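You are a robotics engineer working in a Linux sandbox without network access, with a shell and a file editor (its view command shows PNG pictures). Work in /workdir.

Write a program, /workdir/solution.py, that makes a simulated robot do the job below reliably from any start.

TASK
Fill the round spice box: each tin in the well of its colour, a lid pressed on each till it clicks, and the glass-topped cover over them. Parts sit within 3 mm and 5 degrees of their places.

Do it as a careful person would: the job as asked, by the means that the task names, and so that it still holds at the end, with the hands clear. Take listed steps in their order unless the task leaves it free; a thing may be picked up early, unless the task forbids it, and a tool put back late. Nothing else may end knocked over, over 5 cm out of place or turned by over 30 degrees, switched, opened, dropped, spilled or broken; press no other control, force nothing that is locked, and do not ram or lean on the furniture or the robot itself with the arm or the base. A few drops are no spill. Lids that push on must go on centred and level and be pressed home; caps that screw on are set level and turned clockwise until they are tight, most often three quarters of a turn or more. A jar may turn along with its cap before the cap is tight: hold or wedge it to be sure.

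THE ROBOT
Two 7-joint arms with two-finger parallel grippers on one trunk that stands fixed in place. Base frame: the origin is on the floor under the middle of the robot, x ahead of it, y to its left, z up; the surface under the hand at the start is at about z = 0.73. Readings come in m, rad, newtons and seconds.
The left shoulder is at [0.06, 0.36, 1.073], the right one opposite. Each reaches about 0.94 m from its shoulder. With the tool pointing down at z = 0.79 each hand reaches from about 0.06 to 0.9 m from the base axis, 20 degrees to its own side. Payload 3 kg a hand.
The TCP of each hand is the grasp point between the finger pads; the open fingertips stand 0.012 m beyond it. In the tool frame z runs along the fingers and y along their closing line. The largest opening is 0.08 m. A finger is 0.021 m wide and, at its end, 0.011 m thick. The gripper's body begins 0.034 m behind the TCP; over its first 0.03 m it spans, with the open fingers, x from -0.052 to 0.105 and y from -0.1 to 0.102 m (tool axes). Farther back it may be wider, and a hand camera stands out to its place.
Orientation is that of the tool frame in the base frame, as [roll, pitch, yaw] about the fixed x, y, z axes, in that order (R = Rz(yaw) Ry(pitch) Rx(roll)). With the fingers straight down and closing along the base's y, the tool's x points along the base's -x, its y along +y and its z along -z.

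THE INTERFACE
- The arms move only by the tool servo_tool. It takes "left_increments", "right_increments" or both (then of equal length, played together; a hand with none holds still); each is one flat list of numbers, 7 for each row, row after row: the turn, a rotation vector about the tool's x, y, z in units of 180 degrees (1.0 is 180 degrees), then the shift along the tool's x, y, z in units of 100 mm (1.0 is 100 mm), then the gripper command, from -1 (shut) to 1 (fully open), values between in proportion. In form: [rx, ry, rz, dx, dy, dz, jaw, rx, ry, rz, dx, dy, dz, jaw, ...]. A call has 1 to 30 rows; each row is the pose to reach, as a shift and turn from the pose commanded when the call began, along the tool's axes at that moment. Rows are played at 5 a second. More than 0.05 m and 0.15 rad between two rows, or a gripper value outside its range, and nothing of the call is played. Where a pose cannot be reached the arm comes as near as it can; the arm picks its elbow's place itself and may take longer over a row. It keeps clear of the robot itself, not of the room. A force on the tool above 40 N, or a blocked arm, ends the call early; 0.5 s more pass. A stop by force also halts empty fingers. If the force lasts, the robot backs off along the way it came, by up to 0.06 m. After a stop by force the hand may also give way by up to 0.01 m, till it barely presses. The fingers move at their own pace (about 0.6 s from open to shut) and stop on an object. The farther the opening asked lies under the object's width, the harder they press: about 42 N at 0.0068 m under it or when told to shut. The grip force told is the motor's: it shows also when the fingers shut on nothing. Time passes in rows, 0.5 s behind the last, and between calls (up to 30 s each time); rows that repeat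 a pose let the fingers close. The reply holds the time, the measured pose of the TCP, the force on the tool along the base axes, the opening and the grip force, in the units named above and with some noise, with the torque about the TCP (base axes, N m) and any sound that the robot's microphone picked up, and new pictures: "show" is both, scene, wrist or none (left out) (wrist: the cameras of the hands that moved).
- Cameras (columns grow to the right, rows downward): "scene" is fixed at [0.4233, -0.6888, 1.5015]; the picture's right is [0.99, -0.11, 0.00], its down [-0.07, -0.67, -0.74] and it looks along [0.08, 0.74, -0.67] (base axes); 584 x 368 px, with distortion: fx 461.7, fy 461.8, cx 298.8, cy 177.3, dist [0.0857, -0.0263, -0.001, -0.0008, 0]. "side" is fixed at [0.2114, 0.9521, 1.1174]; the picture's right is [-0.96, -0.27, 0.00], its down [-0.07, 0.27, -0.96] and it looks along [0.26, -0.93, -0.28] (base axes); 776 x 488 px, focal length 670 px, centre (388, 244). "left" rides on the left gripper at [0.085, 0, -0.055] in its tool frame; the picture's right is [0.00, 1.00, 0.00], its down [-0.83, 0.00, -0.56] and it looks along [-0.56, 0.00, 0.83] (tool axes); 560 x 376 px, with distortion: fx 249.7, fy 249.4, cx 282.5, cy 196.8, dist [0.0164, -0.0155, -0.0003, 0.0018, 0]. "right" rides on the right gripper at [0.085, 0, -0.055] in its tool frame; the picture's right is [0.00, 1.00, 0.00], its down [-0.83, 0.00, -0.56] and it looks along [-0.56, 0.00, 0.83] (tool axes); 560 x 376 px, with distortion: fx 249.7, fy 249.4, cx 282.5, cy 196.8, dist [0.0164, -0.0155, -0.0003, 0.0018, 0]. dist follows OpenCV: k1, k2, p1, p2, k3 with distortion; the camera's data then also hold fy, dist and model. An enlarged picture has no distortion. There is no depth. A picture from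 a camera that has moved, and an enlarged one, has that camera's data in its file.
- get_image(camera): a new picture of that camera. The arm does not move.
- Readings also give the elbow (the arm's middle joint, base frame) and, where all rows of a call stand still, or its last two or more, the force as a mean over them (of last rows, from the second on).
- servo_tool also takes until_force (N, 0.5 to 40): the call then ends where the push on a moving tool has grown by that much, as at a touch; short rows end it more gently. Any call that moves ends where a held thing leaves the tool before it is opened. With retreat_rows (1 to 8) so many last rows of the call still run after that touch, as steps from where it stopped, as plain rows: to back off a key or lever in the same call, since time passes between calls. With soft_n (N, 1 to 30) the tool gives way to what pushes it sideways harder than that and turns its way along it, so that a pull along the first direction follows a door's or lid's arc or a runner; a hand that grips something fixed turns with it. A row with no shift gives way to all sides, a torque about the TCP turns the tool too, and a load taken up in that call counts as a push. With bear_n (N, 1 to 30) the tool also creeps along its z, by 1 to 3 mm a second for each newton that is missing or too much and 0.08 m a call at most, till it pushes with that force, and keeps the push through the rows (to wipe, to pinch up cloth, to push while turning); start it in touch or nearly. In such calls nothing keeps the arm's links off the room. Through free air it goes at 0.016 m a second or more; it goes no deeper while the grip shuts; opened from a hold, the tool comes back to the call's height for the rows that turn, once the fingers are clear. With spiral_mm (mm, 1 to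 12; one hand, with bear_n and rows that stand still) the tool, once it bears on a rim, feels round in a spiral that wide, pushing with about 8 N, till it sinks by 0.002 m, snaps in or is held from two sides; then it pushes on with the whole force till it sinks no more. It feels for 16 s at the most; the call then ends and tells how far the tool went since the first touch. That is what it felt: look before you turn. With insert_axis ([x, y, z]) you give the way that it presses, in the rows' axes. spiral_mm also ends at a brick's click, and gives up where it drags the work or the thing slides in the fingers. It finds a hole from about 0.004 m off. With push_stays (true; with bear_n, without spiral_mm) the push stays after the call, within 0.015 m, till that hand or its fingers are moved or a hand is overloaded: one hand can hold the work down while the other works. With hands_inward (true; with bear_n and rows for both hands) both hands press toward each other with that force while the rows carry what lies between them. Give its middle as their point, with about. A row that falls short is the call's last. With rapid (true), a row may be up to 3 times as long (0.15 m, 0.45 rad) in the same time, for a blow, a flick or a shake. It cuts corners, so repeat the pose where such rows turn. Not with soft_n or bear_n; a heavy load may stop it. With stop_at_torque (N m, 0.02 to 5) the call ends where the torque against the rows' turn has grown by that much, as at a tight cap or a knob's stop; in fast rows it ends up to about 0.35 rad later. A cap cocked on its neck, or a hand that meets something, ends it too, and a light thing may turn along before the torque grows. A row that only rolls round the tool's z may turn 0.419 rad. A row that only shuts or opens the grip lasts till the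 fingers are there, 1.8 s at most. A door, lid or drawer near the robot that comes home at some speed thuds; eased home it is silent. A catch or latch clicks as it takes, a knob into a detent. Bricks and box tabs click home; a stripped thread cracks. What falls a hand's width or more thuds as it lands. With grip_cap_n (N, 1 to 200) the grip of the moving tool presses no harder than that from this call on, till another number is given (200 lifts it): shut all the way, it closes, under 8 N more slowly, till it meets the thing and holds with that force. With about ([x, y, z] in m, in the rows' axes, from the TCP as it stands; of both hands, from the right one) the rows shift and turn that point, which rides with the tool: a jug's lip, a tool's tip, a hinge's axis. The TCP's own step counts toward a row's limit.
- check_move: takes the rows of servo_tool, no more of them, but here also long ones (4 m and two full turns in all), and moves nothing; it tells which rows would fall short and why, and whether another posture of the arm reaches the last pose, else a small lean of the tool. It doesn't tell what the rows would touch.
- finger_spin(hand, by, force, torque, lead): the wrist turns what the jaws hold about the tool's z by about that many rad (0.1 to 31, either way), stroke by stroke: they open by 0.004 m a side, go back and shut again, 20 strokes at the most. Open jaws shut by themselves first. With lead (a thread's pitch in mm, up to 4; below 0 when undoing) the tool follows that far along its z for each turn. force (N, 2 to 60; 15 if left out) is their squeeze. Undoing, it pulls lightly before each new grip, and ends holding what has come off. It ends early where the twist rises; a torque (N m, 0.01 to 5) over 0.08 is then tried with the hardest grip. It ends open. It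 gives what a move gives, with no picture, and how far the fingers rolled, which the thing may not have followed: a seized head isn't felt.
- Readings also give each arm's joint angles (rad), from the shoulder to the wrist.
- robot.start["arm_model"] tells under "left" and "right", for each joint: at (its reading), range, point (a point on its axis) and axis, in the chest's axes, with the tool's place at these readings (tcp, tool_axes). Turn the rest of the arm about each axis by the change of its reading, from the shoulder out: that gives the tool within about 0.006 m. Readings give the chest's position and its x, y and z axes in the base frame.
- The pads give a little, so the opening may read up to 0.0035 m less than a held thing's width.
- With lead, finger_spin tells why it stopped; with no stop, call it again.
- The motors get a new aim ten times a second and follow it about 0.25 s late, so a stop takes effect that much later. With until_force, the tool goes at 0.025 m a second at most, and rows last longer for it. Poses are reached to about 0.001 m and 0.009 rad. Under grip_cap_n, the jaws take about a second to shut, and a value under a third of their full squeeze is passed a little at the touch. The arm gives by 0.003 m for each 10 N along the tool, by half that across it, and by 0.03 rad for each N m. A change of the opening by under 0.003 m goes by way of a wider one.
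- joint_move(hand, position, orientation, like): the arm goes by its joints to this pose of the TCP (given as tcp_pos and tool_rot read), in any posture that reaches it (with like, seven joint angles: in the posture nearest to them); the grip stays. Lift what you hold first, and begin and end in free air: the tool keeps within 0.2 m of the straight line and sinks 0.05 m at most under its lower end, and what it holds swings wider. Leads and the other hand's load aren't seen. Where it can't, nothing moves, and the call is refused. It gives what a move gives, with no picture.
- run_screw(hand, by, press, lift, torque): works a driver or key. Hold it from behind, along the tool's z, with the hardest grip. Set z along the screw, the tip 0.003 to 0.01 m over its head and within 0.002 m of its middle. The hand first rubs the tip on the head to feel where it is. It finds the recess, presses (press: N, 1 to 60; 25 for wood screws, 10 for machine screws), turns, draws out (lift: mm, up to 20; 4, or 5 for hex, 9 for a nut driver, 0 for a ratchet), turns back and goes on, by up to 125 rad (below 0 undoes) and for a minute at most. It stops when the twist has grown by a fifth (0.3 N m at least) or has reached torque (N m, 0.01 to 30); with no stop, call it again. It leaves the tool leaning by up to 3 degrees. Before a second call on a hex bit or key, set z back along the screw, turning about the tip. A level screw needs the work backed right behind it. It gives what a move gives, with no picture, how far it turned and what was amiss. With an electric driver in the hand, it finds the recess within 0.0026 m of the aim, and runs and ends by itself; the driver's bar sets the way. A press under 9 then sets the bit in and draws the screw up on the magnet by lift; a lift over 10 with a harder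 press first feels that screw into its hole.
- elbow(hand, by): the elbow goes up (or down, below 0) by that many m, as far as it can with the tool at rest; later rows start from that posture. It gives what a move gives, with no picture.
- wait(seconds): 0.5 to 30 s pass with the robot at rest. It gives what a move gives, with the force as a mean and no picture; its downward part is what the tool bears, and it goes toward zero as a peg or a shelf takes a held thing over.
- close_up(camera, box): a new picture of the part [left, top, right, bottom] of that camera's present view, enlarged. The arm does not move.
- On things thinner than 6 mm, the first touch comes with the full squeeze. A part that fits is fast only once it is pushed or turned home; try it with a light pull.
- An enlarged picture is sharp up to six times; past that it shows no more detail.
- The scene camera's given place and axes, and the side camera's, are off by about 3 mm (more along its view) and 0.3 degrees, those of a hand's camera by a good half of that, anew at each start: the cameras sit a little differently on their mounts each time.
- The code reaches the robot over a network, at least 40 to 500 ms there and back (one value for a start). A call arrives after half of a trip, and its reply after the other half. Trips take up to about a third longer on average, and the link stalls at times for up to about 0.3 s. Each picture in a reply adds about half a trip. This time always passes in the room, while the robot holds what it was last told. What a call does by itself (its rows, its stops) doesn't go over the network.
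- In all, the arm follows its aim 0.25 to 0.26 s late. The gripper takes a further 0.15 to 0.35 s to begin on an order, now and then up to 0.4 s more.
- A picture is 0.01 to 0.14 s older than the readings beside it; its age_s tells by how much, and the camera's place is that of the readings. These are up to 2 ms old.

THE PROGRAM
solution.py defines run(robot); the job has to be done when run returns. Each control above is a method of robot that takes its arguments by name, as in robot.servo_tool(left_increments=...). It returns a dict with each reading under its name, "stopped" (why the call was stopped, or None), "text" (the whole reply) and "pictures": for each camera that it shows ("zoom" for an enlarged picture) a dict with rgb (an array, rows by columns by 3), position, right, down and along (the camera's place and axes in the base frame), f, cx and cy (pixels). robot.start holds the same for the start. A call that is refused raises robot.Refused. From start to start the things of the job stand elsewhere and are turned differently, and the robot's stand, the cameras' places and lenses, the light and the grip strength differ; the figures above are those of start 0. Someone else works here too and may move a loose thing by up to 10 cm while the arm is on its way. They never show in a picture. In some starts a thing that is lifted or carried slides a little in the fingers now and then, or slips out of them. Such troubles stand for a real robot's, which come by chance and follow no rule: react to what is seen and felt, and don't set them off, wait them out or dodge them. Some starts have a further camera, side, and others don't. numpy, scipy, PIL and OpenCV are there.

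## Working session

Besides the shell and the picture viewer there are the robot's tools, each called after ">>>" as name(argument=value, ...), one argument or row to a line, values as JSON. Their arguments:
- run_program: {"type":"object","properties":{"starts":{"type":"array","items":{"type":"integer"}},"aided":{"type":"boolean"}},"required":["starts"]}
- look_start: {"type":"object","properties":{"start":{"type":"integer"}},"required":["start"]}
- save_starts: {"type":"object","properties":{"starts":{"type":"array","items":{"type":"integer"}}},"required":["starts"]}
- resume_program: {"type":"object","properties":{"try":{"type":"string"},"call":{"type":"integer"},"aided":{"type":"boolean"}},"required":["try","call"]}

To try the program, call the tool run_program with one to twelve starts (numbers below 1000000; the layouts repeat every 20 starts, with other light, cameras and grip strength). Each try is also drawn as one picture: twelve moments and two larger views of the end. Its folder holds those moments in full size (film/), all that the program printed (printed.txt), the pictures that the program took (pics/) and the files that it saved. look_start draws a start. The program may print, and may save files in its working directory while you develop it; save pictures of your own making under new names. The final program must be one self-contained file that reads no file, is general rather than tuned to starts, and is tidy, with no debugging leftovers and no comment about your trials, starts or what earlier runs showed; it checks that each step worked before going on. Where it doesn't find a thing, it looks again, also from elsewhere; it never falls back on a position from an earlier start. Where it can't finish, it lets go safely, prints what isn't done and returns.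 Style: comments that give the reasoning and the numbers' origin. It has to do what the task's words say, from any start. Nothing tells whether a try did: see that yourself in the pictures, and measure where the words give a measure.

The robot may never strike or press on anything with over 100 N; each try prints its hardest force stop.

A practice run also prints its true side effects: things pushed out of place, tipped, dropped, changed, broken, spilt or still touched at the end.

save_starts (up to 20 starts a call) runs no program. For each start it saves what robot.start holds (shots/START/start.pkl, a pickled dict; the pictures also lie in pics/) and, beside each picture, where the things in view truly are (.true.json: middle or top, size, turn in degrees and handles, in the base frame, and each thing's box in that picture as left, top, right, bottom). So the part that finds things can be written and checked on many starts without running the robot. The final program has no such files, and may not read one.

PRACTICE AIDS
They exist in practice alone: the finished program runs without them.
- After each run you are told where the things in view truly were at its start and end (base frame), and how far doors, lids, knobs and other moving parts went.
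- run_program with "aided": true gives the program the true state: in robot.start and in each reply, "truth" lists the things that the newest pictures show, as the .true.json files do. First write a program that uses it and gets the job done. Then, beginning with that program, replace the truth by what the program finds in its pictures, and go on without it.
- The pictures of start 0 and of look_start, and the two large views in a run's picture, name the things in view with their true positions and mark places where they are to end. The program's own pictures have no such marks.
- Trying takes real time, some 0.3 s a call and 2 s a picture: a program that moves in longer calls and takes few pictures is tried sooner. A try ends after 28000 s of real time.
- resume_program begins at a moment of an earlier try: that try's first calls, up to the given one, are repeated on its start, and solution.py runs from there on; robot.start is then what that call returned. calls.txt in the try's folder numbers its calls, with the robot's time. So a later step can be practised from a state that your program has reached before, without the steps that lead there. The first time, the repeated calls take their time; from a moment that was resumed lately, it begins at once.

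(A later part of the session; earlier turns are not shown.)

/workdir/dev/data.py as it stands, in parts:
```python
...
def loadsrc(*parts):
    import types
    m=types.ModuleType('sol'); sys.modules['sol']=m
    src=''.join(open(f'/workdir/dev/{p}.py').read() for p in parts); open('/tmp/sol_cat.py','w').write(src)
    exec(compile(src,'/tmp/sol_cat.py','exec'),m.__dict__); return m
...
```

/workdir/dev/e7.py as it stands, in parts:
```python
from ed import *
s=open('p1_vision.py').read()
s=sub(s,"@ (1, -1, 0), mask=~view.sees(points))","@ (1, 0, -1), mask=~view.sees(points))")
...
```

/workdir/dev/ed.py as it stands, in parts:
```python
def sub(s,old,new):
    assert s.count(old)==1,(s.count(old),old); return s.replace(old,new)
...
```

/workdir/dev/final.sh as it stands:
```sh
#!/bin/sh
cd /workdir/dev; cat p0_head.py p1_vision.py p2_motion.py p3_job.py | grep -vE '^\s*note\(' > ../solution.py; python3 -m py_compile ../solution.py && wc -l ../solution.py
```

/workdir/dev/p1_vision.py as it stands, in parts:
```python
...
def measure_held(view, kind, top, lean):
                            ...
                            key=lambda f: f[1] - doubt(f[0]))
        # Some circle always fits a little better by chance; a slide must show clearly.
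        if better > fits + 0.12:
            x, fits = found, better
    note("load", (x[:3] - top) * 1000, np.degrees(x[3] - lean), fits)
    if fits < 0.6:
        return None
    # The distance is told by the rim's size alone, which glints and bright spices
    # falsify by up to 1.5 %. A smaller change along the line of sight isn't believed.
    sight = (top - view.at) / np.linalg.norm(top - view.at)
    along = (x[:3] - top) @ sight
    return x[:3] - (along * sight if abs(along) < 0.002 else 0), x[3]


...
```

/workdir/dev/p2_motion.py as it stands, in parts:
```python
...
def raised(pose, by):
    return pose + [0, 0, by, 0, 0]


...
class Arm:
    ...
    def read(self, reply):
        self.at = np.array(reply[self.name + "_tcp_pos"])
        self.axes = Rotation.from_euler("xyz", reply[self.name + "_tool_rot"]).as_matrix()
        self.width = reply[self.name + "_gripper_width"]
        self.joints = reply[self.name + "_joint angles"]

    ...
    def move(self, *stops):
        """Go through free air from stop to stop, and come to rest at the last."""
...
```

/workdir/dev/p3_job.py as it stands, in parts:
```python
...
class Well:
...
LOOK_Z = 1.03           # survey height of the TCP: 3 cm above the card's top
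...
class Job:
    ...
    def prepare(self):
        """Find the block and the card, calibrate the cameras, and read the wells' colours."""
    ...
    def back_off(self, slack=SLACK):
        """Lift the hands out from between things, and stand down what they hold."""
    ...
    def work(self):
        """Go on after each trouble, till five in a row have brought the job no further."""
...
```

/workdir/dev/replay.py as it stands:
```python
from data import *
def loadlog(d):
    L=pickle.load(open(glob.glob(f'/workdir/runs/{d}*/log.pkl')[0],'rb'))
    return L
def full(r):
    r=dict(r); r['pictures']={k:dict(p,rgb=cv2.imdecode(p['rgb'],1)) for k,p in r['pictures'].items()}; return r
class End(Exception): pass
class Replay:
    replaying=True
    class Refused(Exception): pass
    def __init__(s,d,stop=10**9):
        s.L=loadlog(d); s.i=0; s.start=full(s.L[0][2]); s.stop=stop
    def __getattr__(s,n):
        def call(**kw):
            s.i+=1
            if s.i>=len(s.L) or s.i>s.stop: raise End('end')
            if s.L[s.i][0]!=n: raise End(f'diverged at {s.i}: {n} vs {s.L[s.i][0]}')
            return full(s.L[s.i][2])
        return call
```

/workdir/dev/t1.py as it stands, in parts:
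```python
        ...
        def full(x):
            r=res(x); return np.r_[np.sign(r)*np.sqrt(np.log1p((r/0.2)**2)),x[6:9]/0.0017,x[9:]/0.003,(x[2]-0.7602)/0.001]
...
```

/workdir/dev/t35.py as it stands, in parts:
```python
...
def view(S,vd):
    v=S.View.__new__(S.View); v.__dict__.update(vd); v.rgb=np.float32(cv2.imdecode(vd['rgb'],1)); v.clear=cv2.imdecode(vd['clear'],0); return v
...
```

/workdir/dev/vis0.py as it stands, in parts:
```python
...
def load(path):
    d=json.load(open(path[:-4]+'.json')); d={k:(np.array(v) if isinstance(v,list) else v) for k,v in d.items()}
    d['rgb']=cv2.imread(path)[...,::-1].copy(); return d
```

```bash
cd /workdir; awk '$1>=311 && $1<=475' runs/040_start194/notes.txt | cut -c1-150; python3 - <<'E'
import pickle,cv2,numpy as np
L=pickle.load(open('/workdir/runs/040_start194/log.pkl','rb'))
ims=[]
for i in (186,191,193,196,201,206):
    p=list(L[i][2]['pictures'].values())[0]
    im=cv2.imdecode(p['rgb'],1)[...,::-1]; ims.append(cv2.resize(im,(560,376)))
cv2.imwrite('/workdir/dev/v.png',np.vstack([np.hstack(ims[:3]),np.hstack(ims[3:])]))
for i in range(186,207):
    n,kw,r=L[i]
    if n=='servo_tool': print(i,r['left_tcp_pos'],r['left_gripper_width'],r['left_finger_force'],r['left_contact_force'],str(r['stopped'])[:40],[l for l in r['text'].split('\n') if 'heard' in l])
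E
```

```text
311 #177 left at [0.01 -0.25]
311 #178 grip lid None [0.674 0.167] left [0.000 0.000] [5.00 11.00] 7.91 0
314 #180 seen [-0.31 -0.18]
321 #183 gripped [4.86 -10.78 4.61] 48.60
325 #186 load [0.48 0.00 2.96] 1.03 0.94
325 #186 tin at [0.37 0.72]
329 #188   miss [-0.36 0.66] 
330 #189   miss [0.74 -0.95] 
333 #190   press True False [0.07 0.28 8.97]
333 #191 load [-1.27 -0.01 1.02] 0.90 1.00
334 #192   press True False [-0.37 0.14 7.91]
334 #193 load [-1.31 0.02 1.14] 1.15 1.00
337 #196 load [-1.25 -0.02 1.05] -0.23 0.90
337 #196 tin at [0.39 0.65]
340 #198   miss [-0.42 -0.72] 
342 #199   miss [-0.52 1.18] 
344 #200   press True False [0.75 -1.21 9.12]
344 #201 load [-1.38 0.01 1.10] 0.28 0.94
345 #202   press True False [0.82 -1.10 8.97]
345 #203 load [-1.37 -0.00 1.12] 0.36 0.94
348 #206 load [-1.25 -0.01 1.04] -0.17 0.92
348 #206 tin at [0.56 0.67]
348 #206 TROUBLE a lid has tipped in the fingers
350 #208 stand down [694.94 176.17] [0.00 3.50] False
359 #211   stood True 1.55
389 #234 card 0.92 [742.00 30.50 17.45]
389 #234 edges 203.00 365.00 -341.00
389 #234 block 0.80 [505.00 83.00 604.79] turn [3.12 4.72 4.97 5.44 4.64 4.87] tins [0.97 0.79 0.84 0.76 0.79 0.78 0.63] lids [0.99 0.44 0.36 0.43 0.3
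389 #234 cover 1 [0.88]
389 #234 lid 6 [0.97, 0.96, 0.96, 0.96, 0.95, 0.91]
389 #234 tin 0 []
402 #236 grip lid None [0.693 0.180] left [10.00 0.00] [0.00 -11.00] 9.06 0
406 #238 seen [-0.50 -0.15]
413 #241 gripped [0.21 11.15 2.55] 49.50
417 #243 TROUBLE the lid slipped out of the left hand
447 #266 card 0.93 [742.50 30.50 17.45]
447 #266 edges 204.00 365.00 -341.00
447 #266 block 0.75 [505.50 83.00 604.79] turn [2.92 4.85 5.04 5.43 4.85 4.94] tins [0.90 0.79 0.77 0.70 0.70 0.71 0.60] lids [0.98 0.32 0.22 0.34 0.2
447 #266 cover 1 [0.88]
447 #266 lid 6 [0.96, 0.95, 0.95, 0.95, 0.93, 0.93]
447 #266 tin 0 []
458 #268 grip lid None [0.665 0.165] left [-15.00 0.00] [0.00 11.00] 7.96 0
462 #270 seen [-0.30 -0.06]
469 #273 gripped [0.35 -10.70 3.88] 49.30
473 #276 load [1.16 0.05 -0.65] 0.20 0.99
473 #276 tin at [-0.73 0.55]
475 #278   miss [-0.32 -0.33] 
187 [0.5033, 0.1479, 0.8408] 0.0477 39.9 [0.3, -1.1, 0.3] None []
188 [0.5042, 0.1471, 0.8284] 0.0477 38.9 [-0.6, -0.5, 0.0] None []
189 [0.5031, 0.1487, 0.8088] 0.0477 39.5 [-0.5, 0.4, 0.1] None []
190 [0.504, 0.148, 0.8056] 0.0477 39.9 [-0.9, -0.4, 1.0] stopped in row 8 (left hand): the force  []
192 [0.5038, 0.1477, 0.8045] 0.0477 39.6 [-0.6, -0.5, -0.2] stopped in row 6 (left hand): the force  []
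194 [0.5048, 0.1488, 0.8432] 0.0477 39.4 [0.4, 0.1, -0.1] None []
195 [0.5039, 0.1486, 0.8434] 0.0477 39.0 [0.7, -0.6, 0.2] None []
197 [0.5035, 0.1477, 0.8435] 0.0477 39.6 [-1.1, 0.5, -0.4] None []
198 [0.5041, 0.1486, 0.8308] 0.0477 39.4 [0.1, -0.1, 0.4] None []
199 [0.5042, 0.1467, 0.8094] 0.0477 39.9 [0.2, -0.4, -0.1] None []
200 [0.5046, 0.1465, 0.806] 0.0477 39.3 [0.1, 0.5, -0.2] stopped in row 8 (left hand): the force  []
202 [0.5048, 0.1465, 0.8058] 0.0477 39.5 [-1.0, 0.1, 1.3] stopped in row 5 (left hand): the force  []
204 [0.5062, 0.1453, 0.8429] 0.0477 39.4 [0.2, 0.3, 0.2] None []
205 [0.505, 0.1474, 0.8427] 0.0477 39.3 [0.3, 0.4, 0.0] None []
```

View /workdir/dev/v.png

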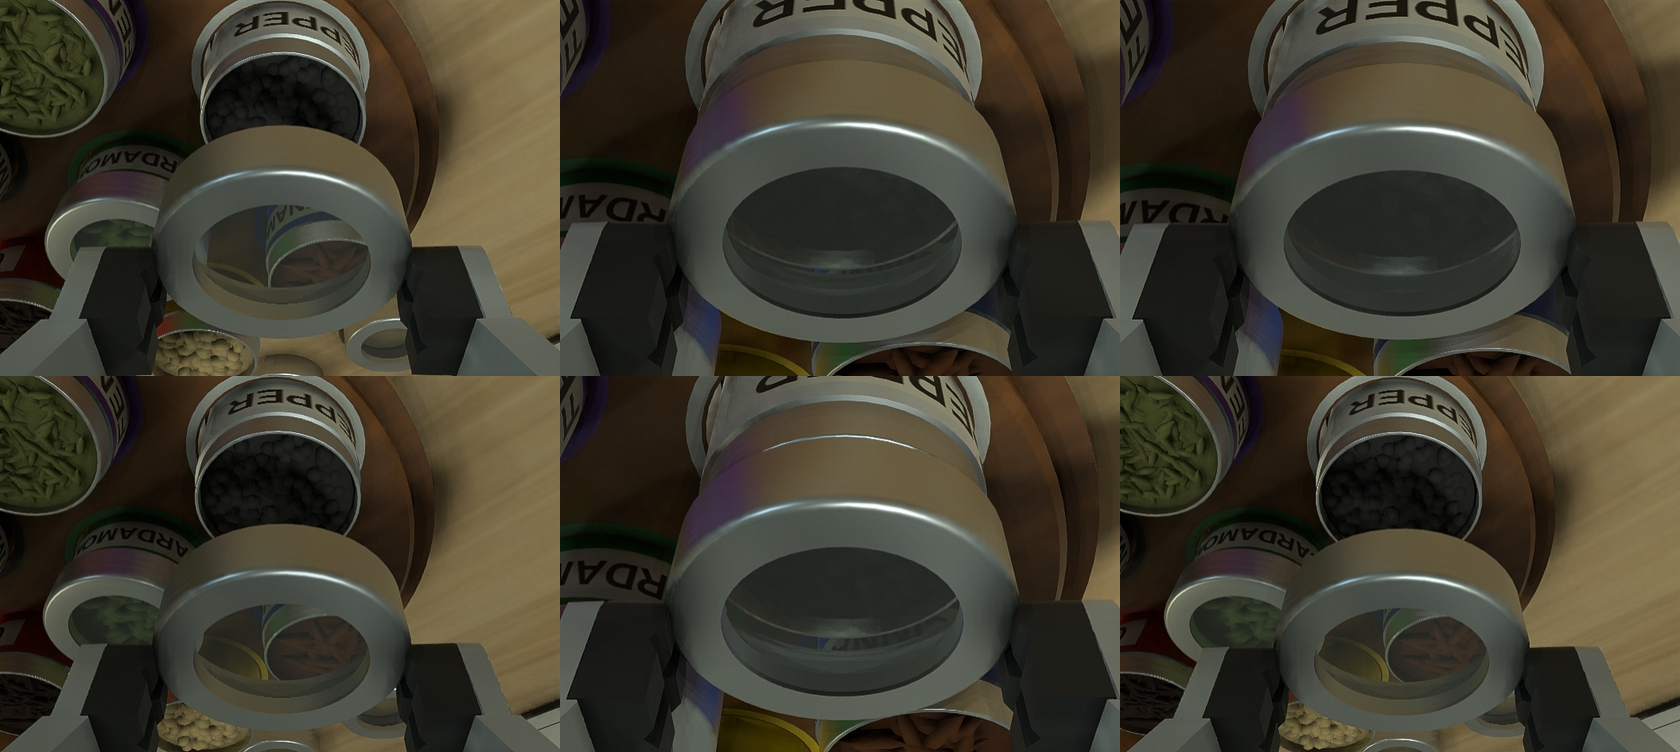

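```bash
cd /workdir; python3 - <<'E'
import glob,re,numpy as np
import matplotlib
E
python3 - <<'E'
import glob,re,numpy as np,cv2
rows=[]
for f in sorted(glob.glob('/workdir/runs/0[1-4]*/notes.txt')):
    kind=None;first=False
    for l in open(f):
        w=l.split()
        if len(w)<3: continue
        if w[2]=='grip': kind=w[3]; first=True; lean=float(re.findall(r'\[(.*?)\]',l)[1].split()[1])
        elif w[2]=='load' and first:
            first=False
            m=re.search(r'\[(.*)\] (\S+) (\S+)',l)
            if m and float(m.group(3))>0.6 and abs(lean)<7: rows.append((kind,*map(float,m.group(1).split()),float(m.group(2)),f[14:-10]))
print(len(rows))
im=np.full((700,1500,3),255,np.uint8)
for k,kind in enumerate(('tin','lid','cover')):
    o=np.array([250+500*k,200]); s=40
    for g in range(-5,12):
        cv2.line(im,(o[0]-200,o[1]+g*s),(o[0]+200,o[1]+g*s),(200,200,200) if g else (0,0,0))
    for g in range(-5,6): cv2.line(im,(o[0]+g*s,0),(o[0]+g*s,700),(200,200,200) if g else (0,0,0))
    cv2.putText(im,kind,(o[0]-240,20),0,0.7,(0,0,0),2)
    for r in rows:
        if r[0]==kind: cv2.circle(im,(int(o[0]+r[1]*s),int(o[1]+r[3]*s)),2,(0,0,255) if abs(r[4])>2 else (255,0,0),-1)
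cv2.imwrite('/workdir/dev/v.png',im)
for r in rows:
    if r[3]>1.8: print(r)
E
```

```text
720
('tin', -1.45, -0.1, 3.74, -0.27, '018_start85')
('tin', -1.07, 0.05, 5.32, -0.44, '019_start105')
('tin', 0.55, -0.19, 2.78, -0.03, '019_start109')
('tin', -1.36, 0.06, 4.02, -0.1, '019_start110')
('tin', 0.33, -0.96, 4.77, 0.07, '024_start141')
('lid', 1.35, -0.7, 1.95, 0.44, '024_start141')
('cover', 1.35, -0.37, 5.98, -0.01, '024_start141')
('tin', 0.05, 0.12, 4.12, 0.06, '024_start142')
('tin', -0.24, 0.02, 3.78, -0.21, '024_start142')
('lid', -0.3, 0.03, 2.56, 0.15, '024_start142')
('cover', 0.58, -0.11, 5.92, -0.34, '024_start142')
('tin', -0.81, -0.19, 3.86, 1.16, '032_start35')
('tin', -0.02, -0.11, 4.59, 0.3, '033_start39')
('tin', 0.53, 0.0, 3.25, 0.15, '036_start185')
('tin', 0.05, -0.16, 4.83, -0.13, '036_start185')
('lid', -1.08, -0.24, 4.82, 0.01, '036_start185')
('tin', -0.97, 0.19, 3.57, -0.19, '036_start199')
('tin', -0.15, 0.03, 5.32, -0.18, '040_start194')
('lid', 0.48, 0.0, 2.96, 1.03, '040_start194')Traceback (most recent call last):
  File "<stdin>", line 2, in <module>
ModuleNotFoundError: No module named 'matplotlib'
```

View /workdir/dev/v.png

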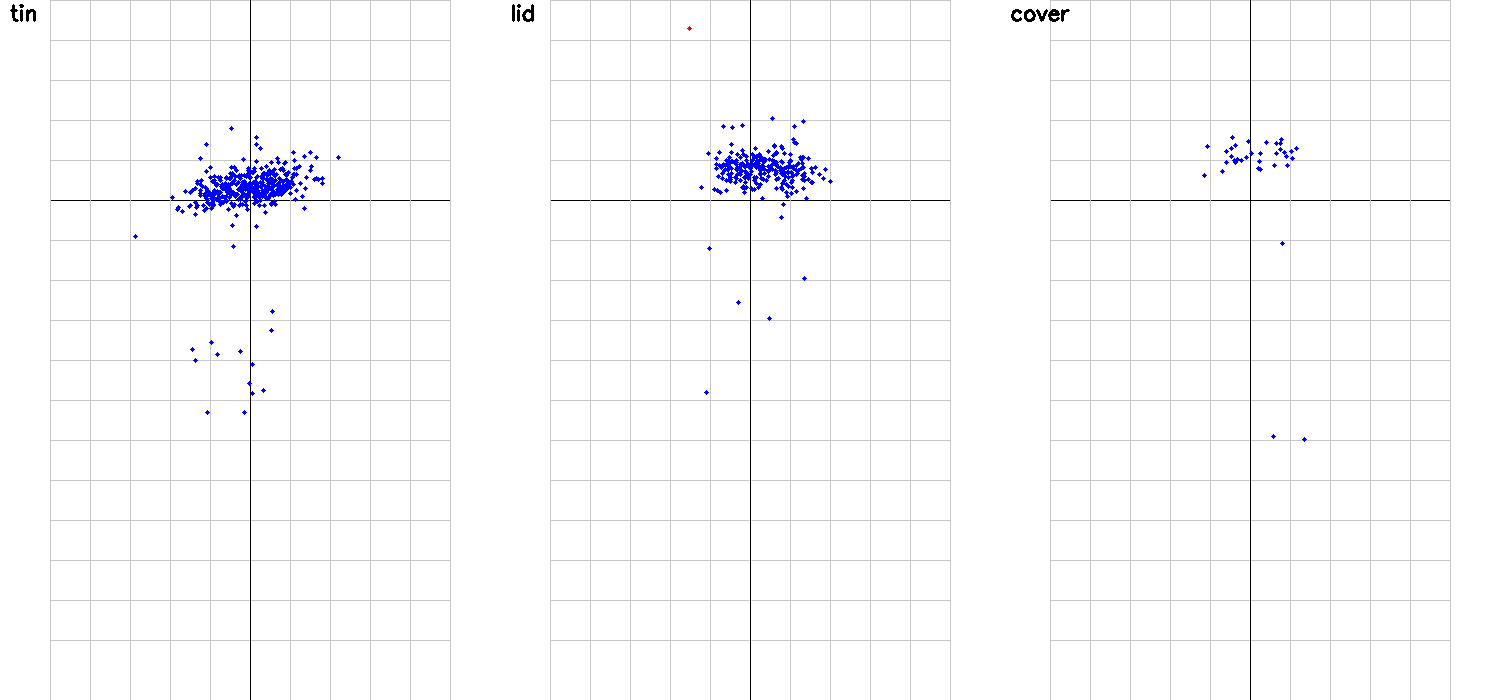

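```bash
cd /workdir/dev; python3 - <<'E'
from ed import *
s=open('p1_vision.py').read()
s=sub(s,'''    # falsify by up to 1.5 %. A smaller change along the line of sight isn't believed.
    sight = (top - view.at) / np.linalg.norm(top - view.at)
    along = (x[:3] - top) @ sight
''','''    # falsify by up to 1.5 %. A smaller change along the line of sight isn't believed,
    # apart from what a clear slide toward the fingertips accounts for.
    sight, change = (top - view.at) / np.linalg.norm(top - view.at), x[:3] - top
    along = change @ sight - (change[2] * sight[2] if change[2] > 0.0015 else 0)
''')
open('p1_vision.py','w').write(s)
E
python3 - <<'E'
from replay import *
S=loadsrc('p0_head','p1_vision','p2_motion','p3_job'); S.note=lambda *a:None
R=Replay('036_start199'); j=S.Job(R); j.back_off(); j.prepare(); T=j.table
open('p8_inject.py','w').write(f'''

def run(robot):
    robot.start = dict(robot.start, pictures={{h: robot.get_image(camera=h)["pictures"][h] for h in ("left", "right")}})
    job = Job(robot); T = job.table
    for a, m, z in zip(job.arms, {[a.mount.tolist() for a in j.arms]}, {[float(a.table_z) for a in j.arms]}):
        a.mount, a.table_z = np.array(m), z
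    T.z, T.block, T.card = {float(T.z)}, np.array({T.block.tolist()}), np.array({T.card.tolist()})
    T.wells = [Well(c, True, c not in ("black", "red")) for c in {[w.colour for w in T.wells]}]
    a = job.arms[1]; a.move(raised(a.aim, 0.06)); a.move(a.aim + [-0.12, 0, 0.05, 0, 0]); a.move(np.array([0.5, -0.4, LOOK_Z, 0, 0]))
    nxt = job.next_part
    def next_part():
        if all(w.lid for w in T.wells): raise KeyboardInterrupt
        return nxt()
    job.next_part = next_part
    try: job.work()
    except KeyboardInterrupt: print("lids done")
''')
E
cat p0_head.py p1_vision.py p2_motion.py p3_job.py p8_inject.py p9_dev.py > ../solution.py; python3 -m py_compile ../solution.py && echo ok
```

```text
ok
```

>>> resume_program(
  try="035_start199",
  call=245,
  aided=true,
)

```text
start 199: the program ran to its end; ended at 656 s after 59 calls; force stops 0; side effects: none; picture: runs/041_start199/film.png
truly, at the start (base frame, m): round spice block middle [0.441, -0.075, 0.745], turned -90.0 degrees; green cardamom tin middle [0.446, 0.088, 0.752], turned -122.0 degrees; red cloves tin middle [0.593, 0.182, 0.752], turned -154.0 degrees; yellow ginger tin middle [0.382, 0.189, 0.752], turned -77.0 degrees; blue cinnamon tin middle [0.544, 0.088, 0.752], turned -78.0 degrees; white pepper tin middle [0.365, 0.095, 0.752], turned 135.0 degrees; purple fennel tin middle [0.489, 0.188, 0.752], turned -176.0 degrees; black nutmeg tin middle [0.738, 0.144, 0.752], turned -29.0 degrees; glass-topped cover middle [0.444, -0.319, 0.768], turned -97.0 degrees; window lid middle [0.622, 0.089, 0.736], turned 97.0 degrees; window lid middle [0.618, 0.01, 0.736], turned 88.0 degrees; window lid middle [0.596, -0.093, 0.736], turned 105.0 degrees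; window lid middle [0.624, -0.165, 0.736], turned 0.0 degrees; window lid middle [0.631, -0.271, 0.736], turned -65.0 degrees; window lid middle [0.732, -0.391, 0.736], turned 41.0 degrees; window lid middle [0.626, -0.419, 0.736], turned 62.0 degrees
truly, at the end (base frame, m): round spice block middle [0.441, -0.075, 0.745], turned -90.0 degrees; green cardamom tin middle [0.441, -0.076, 0.764], turned -121.0 degrees; red cloves tin middle [0.441, -0.143, 0.764], turned -114.0 degrees; yellow ginger tin middle [0.5, -0.109, 0.764], turned -113.0 degrees; blue cinnamon tin middle [0.5, -0.041, 0.764], turned -81.0 degrees; white pepper tin middle [0.442, -0.008, 0.764], turned 105.0 degrees; purple fennel tin middle [0.382, -0.041, 0.764], turned 149.0 degrees; black nutmeg tin middle [0.382, -0.11, 0.764], turned 25.0 degrees; glass-topped cover middle [0.444, -0.319, 0.768], turned -97.0 degrees; window lid middle [0.443, -0.077, 0.788], turned 98.0 degrees; window lid middle [0.443, -0.006, 0.788], turned -3.0 degrees; window lid middle [0.5, -0.041, 0.784], turned 90.0 degrees; window lid middle [0.382, -0.043, 0.788], turned 30.0 degrees; window lid middle [0.5, -0.109, 0.784], turned -91.0 degrees; window lid middle [0.382, -0.11, 0.784], turned -14.0 degrees; window lid middle [0.441, -0.143, 0.784], turned 117.0 degrees
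lids done
troubles 0 calls 60 pictures 18 real 133s cpu 29s
```

```bash
cd /workdir; grep -E "grip|load|press" runs/041_start199/notes.txt; sh dev/final.sh; awk 'length>110{print FILENAME": "FNR": "length}' solution.py; grep -n "note(" solution.py; python3 -m pyflakes solution.py 2>/dev/null; cp solution.py dev/final_v5.py; diff dev/final_v4.py solution.py
```

```text
561 #28 grip lid None [0.797 -0.382] right [90.00 2.86] [-5.00 11.00] 3.13 0
600 #33 gripped [-4.06 -10.93 3.37] 48.80
608 #36 load [1.81 0.14 -0.42] 0.13 1.00
618 #40   press True True [1.69 0.24 -0.60]
621 #44 grip lid None [0.625 -0.420] right [-25.00 0.00] [0.000 0.000] 8.27 0
635 #49 gripped [-0.46 -0.03 2.13] 49.50
641 #52 load [-0.53 0.16 -1.63] 0.14 0.97
652 #56   press True True [0.78 -0.70 0.35]
1585 ../solution.py
404,406c404,407
<     # falsify by up to 1.5 %. A smaller change along the line of sight isn't believed.
<     sight = (top - view.at) / np.linalg.norm(top - view.at)
<     along = (x[:3] - top) @ sight
---
>     # falsify by up to 1.5 %. A smaller change along the line of sight isn't believed,
>     # apart from what a clear slide toward the fingertips accounts for.
>     sight, change = (top - view.at) / np.linalg.norm(top - view.at), x[:3] - top
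>     along = change @ sight - (change[2] * sight[2] if change[2] > 0.0015 else 0)
953c954
<         for inner, outer, height in ((0.045, 0.075, 0.033), (0.075, 0.2, 0.058)):
---
>         for inner, outer, height in ((0.035, 0.07, 0.033), (0.07, 0.2, 0.058)):
955c956
<                                            (far, right - inner, self.z + height), 0.015))
---
>                                            (far - 0.085, right - inner, self.z + height), 0.015))
1098a1100,1102
> # Where a centred grip is tight, the hand may stand aside: across the fingers as far as the
> # pads still cover the part's middle, and along the closing line as far as the open jaws allow.
> ASIDES = [np.array([across, along, 0]) for across in (0, -0.005, 0.005) for along in (0, -0.011, 0.011)]
1110a1115,1118
> def opening_for(kind, aside):
>     return min(0.08, WIDTH[kind] + PLAY + 2 * abs(aside[1]))
> 
> 
1278c1286
<     def grip_pose(part, yaw, lean):
---
>     def grip_pose(part, aside, yaw, lean):
1284,1285c1292,1295
<             return np.array([*(part.top - 0.01 * part.axis() + (0.005 + rise) * UP), yaw, lean])
<         return np.array([*(part.foot() + (GRIP[part.kind] + rise) * UP), yaw, lean])
---
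>             place = part.top - 0.01 * part.axis() + 0.005 * UP
>         else:
>             place = part.foot() + GRIP[part.kind] * UP
>         return np.array([*(place + rise * UP + about_z(yaw) @ aside), yaw, lean])
1287,1288c1297,1298
<     def choose_grip(self, part, steepest):
<         """The hand and pose with which to take the part: clear of things, then plain and near."""
---
>     def rate_grips(self, part, steepest, aside):
>         """The cost, hand and pose of each way to take the part: clear of things, then plain and near."""
1291c1301
<         seat, options = self.seat(kind, self.well_for(part)), []
---
>         seat = self.seat(kind, self.well_for(part))
1293c1303
<             pose = self.grip_pose(part, yaw, lean)
---
>             pose = self.grip_pose(part, aside, yaw, lean)
1296c1306
<             gap = min(clearance(points, p, WIDTH[kind] + PLAY) for p in (pose, lifted))
---
>             gap = min(clearance(points, p, opening_for(kind, aside)) for p in (pose, lifted))
1302c1312
<             for arm in self.arms:
---
>             for arm in self.arms if gap > -0.002 else []:
1305,1310c1315,1330
<                 if strain < 1 and gap > -0.002:
<                     options.append((cost + 3 * offside + 0.3 * strain, arm, pose))
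<         for _, arm, pose in sorted(options, key=lambda option: option[0])[:40]:
<             if self.in_reach(arm, pose, CARRY[kind]):
<                 return arm, pose
<         raise Trouble(f"no grip on a {kind} is clear and in reach")
---
>                 if strain < 1:
>                     yield cost + 3 * offside + 0.3 * strain, arm, pose
> 
>     def choose_grip(self, part, steepest):
>         """The hand, pose and offset of the cheapest grip that is in reach."""
>         options = []
>         for aside in ASIDES:
>             # Standing aside must win 4 mm of gap, as the closing fingers may have to drag the part.
>             extra = 0.6 * aside.any()
>             if all(option[0] > extra for option in options):
>                 options += [(cost + extra, arm, pose, aside)
>                             for cost, arm, pose in self.rate_grips(part, steepest, aside)]
>         for _, arm, pose, aside in sorted(options, key=lambda option: option[0])[:40]:
>             if self.in_reach(arm, pose, CARRY[part.kind]):
>                 return arm, pose, aside
>         raise Trouble(f"no grip on a {part.kind} is clear and in reach")
1334c1354
<         arm, pose = self.choose_grip(part, steepest)
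---
>         arm, pose, aside = self.choose_grip(part, steepest)
1337c1357
<         arm.jaw = WIDTH[kind] + PLAY
---
>         arm.jaw = opening_for(kind, aside)
1341c1361
<         pose = self.grip_pose(part, *pose[3:])
---
>         pose = self.grip_pose(part, aside, *pose[3:])
```

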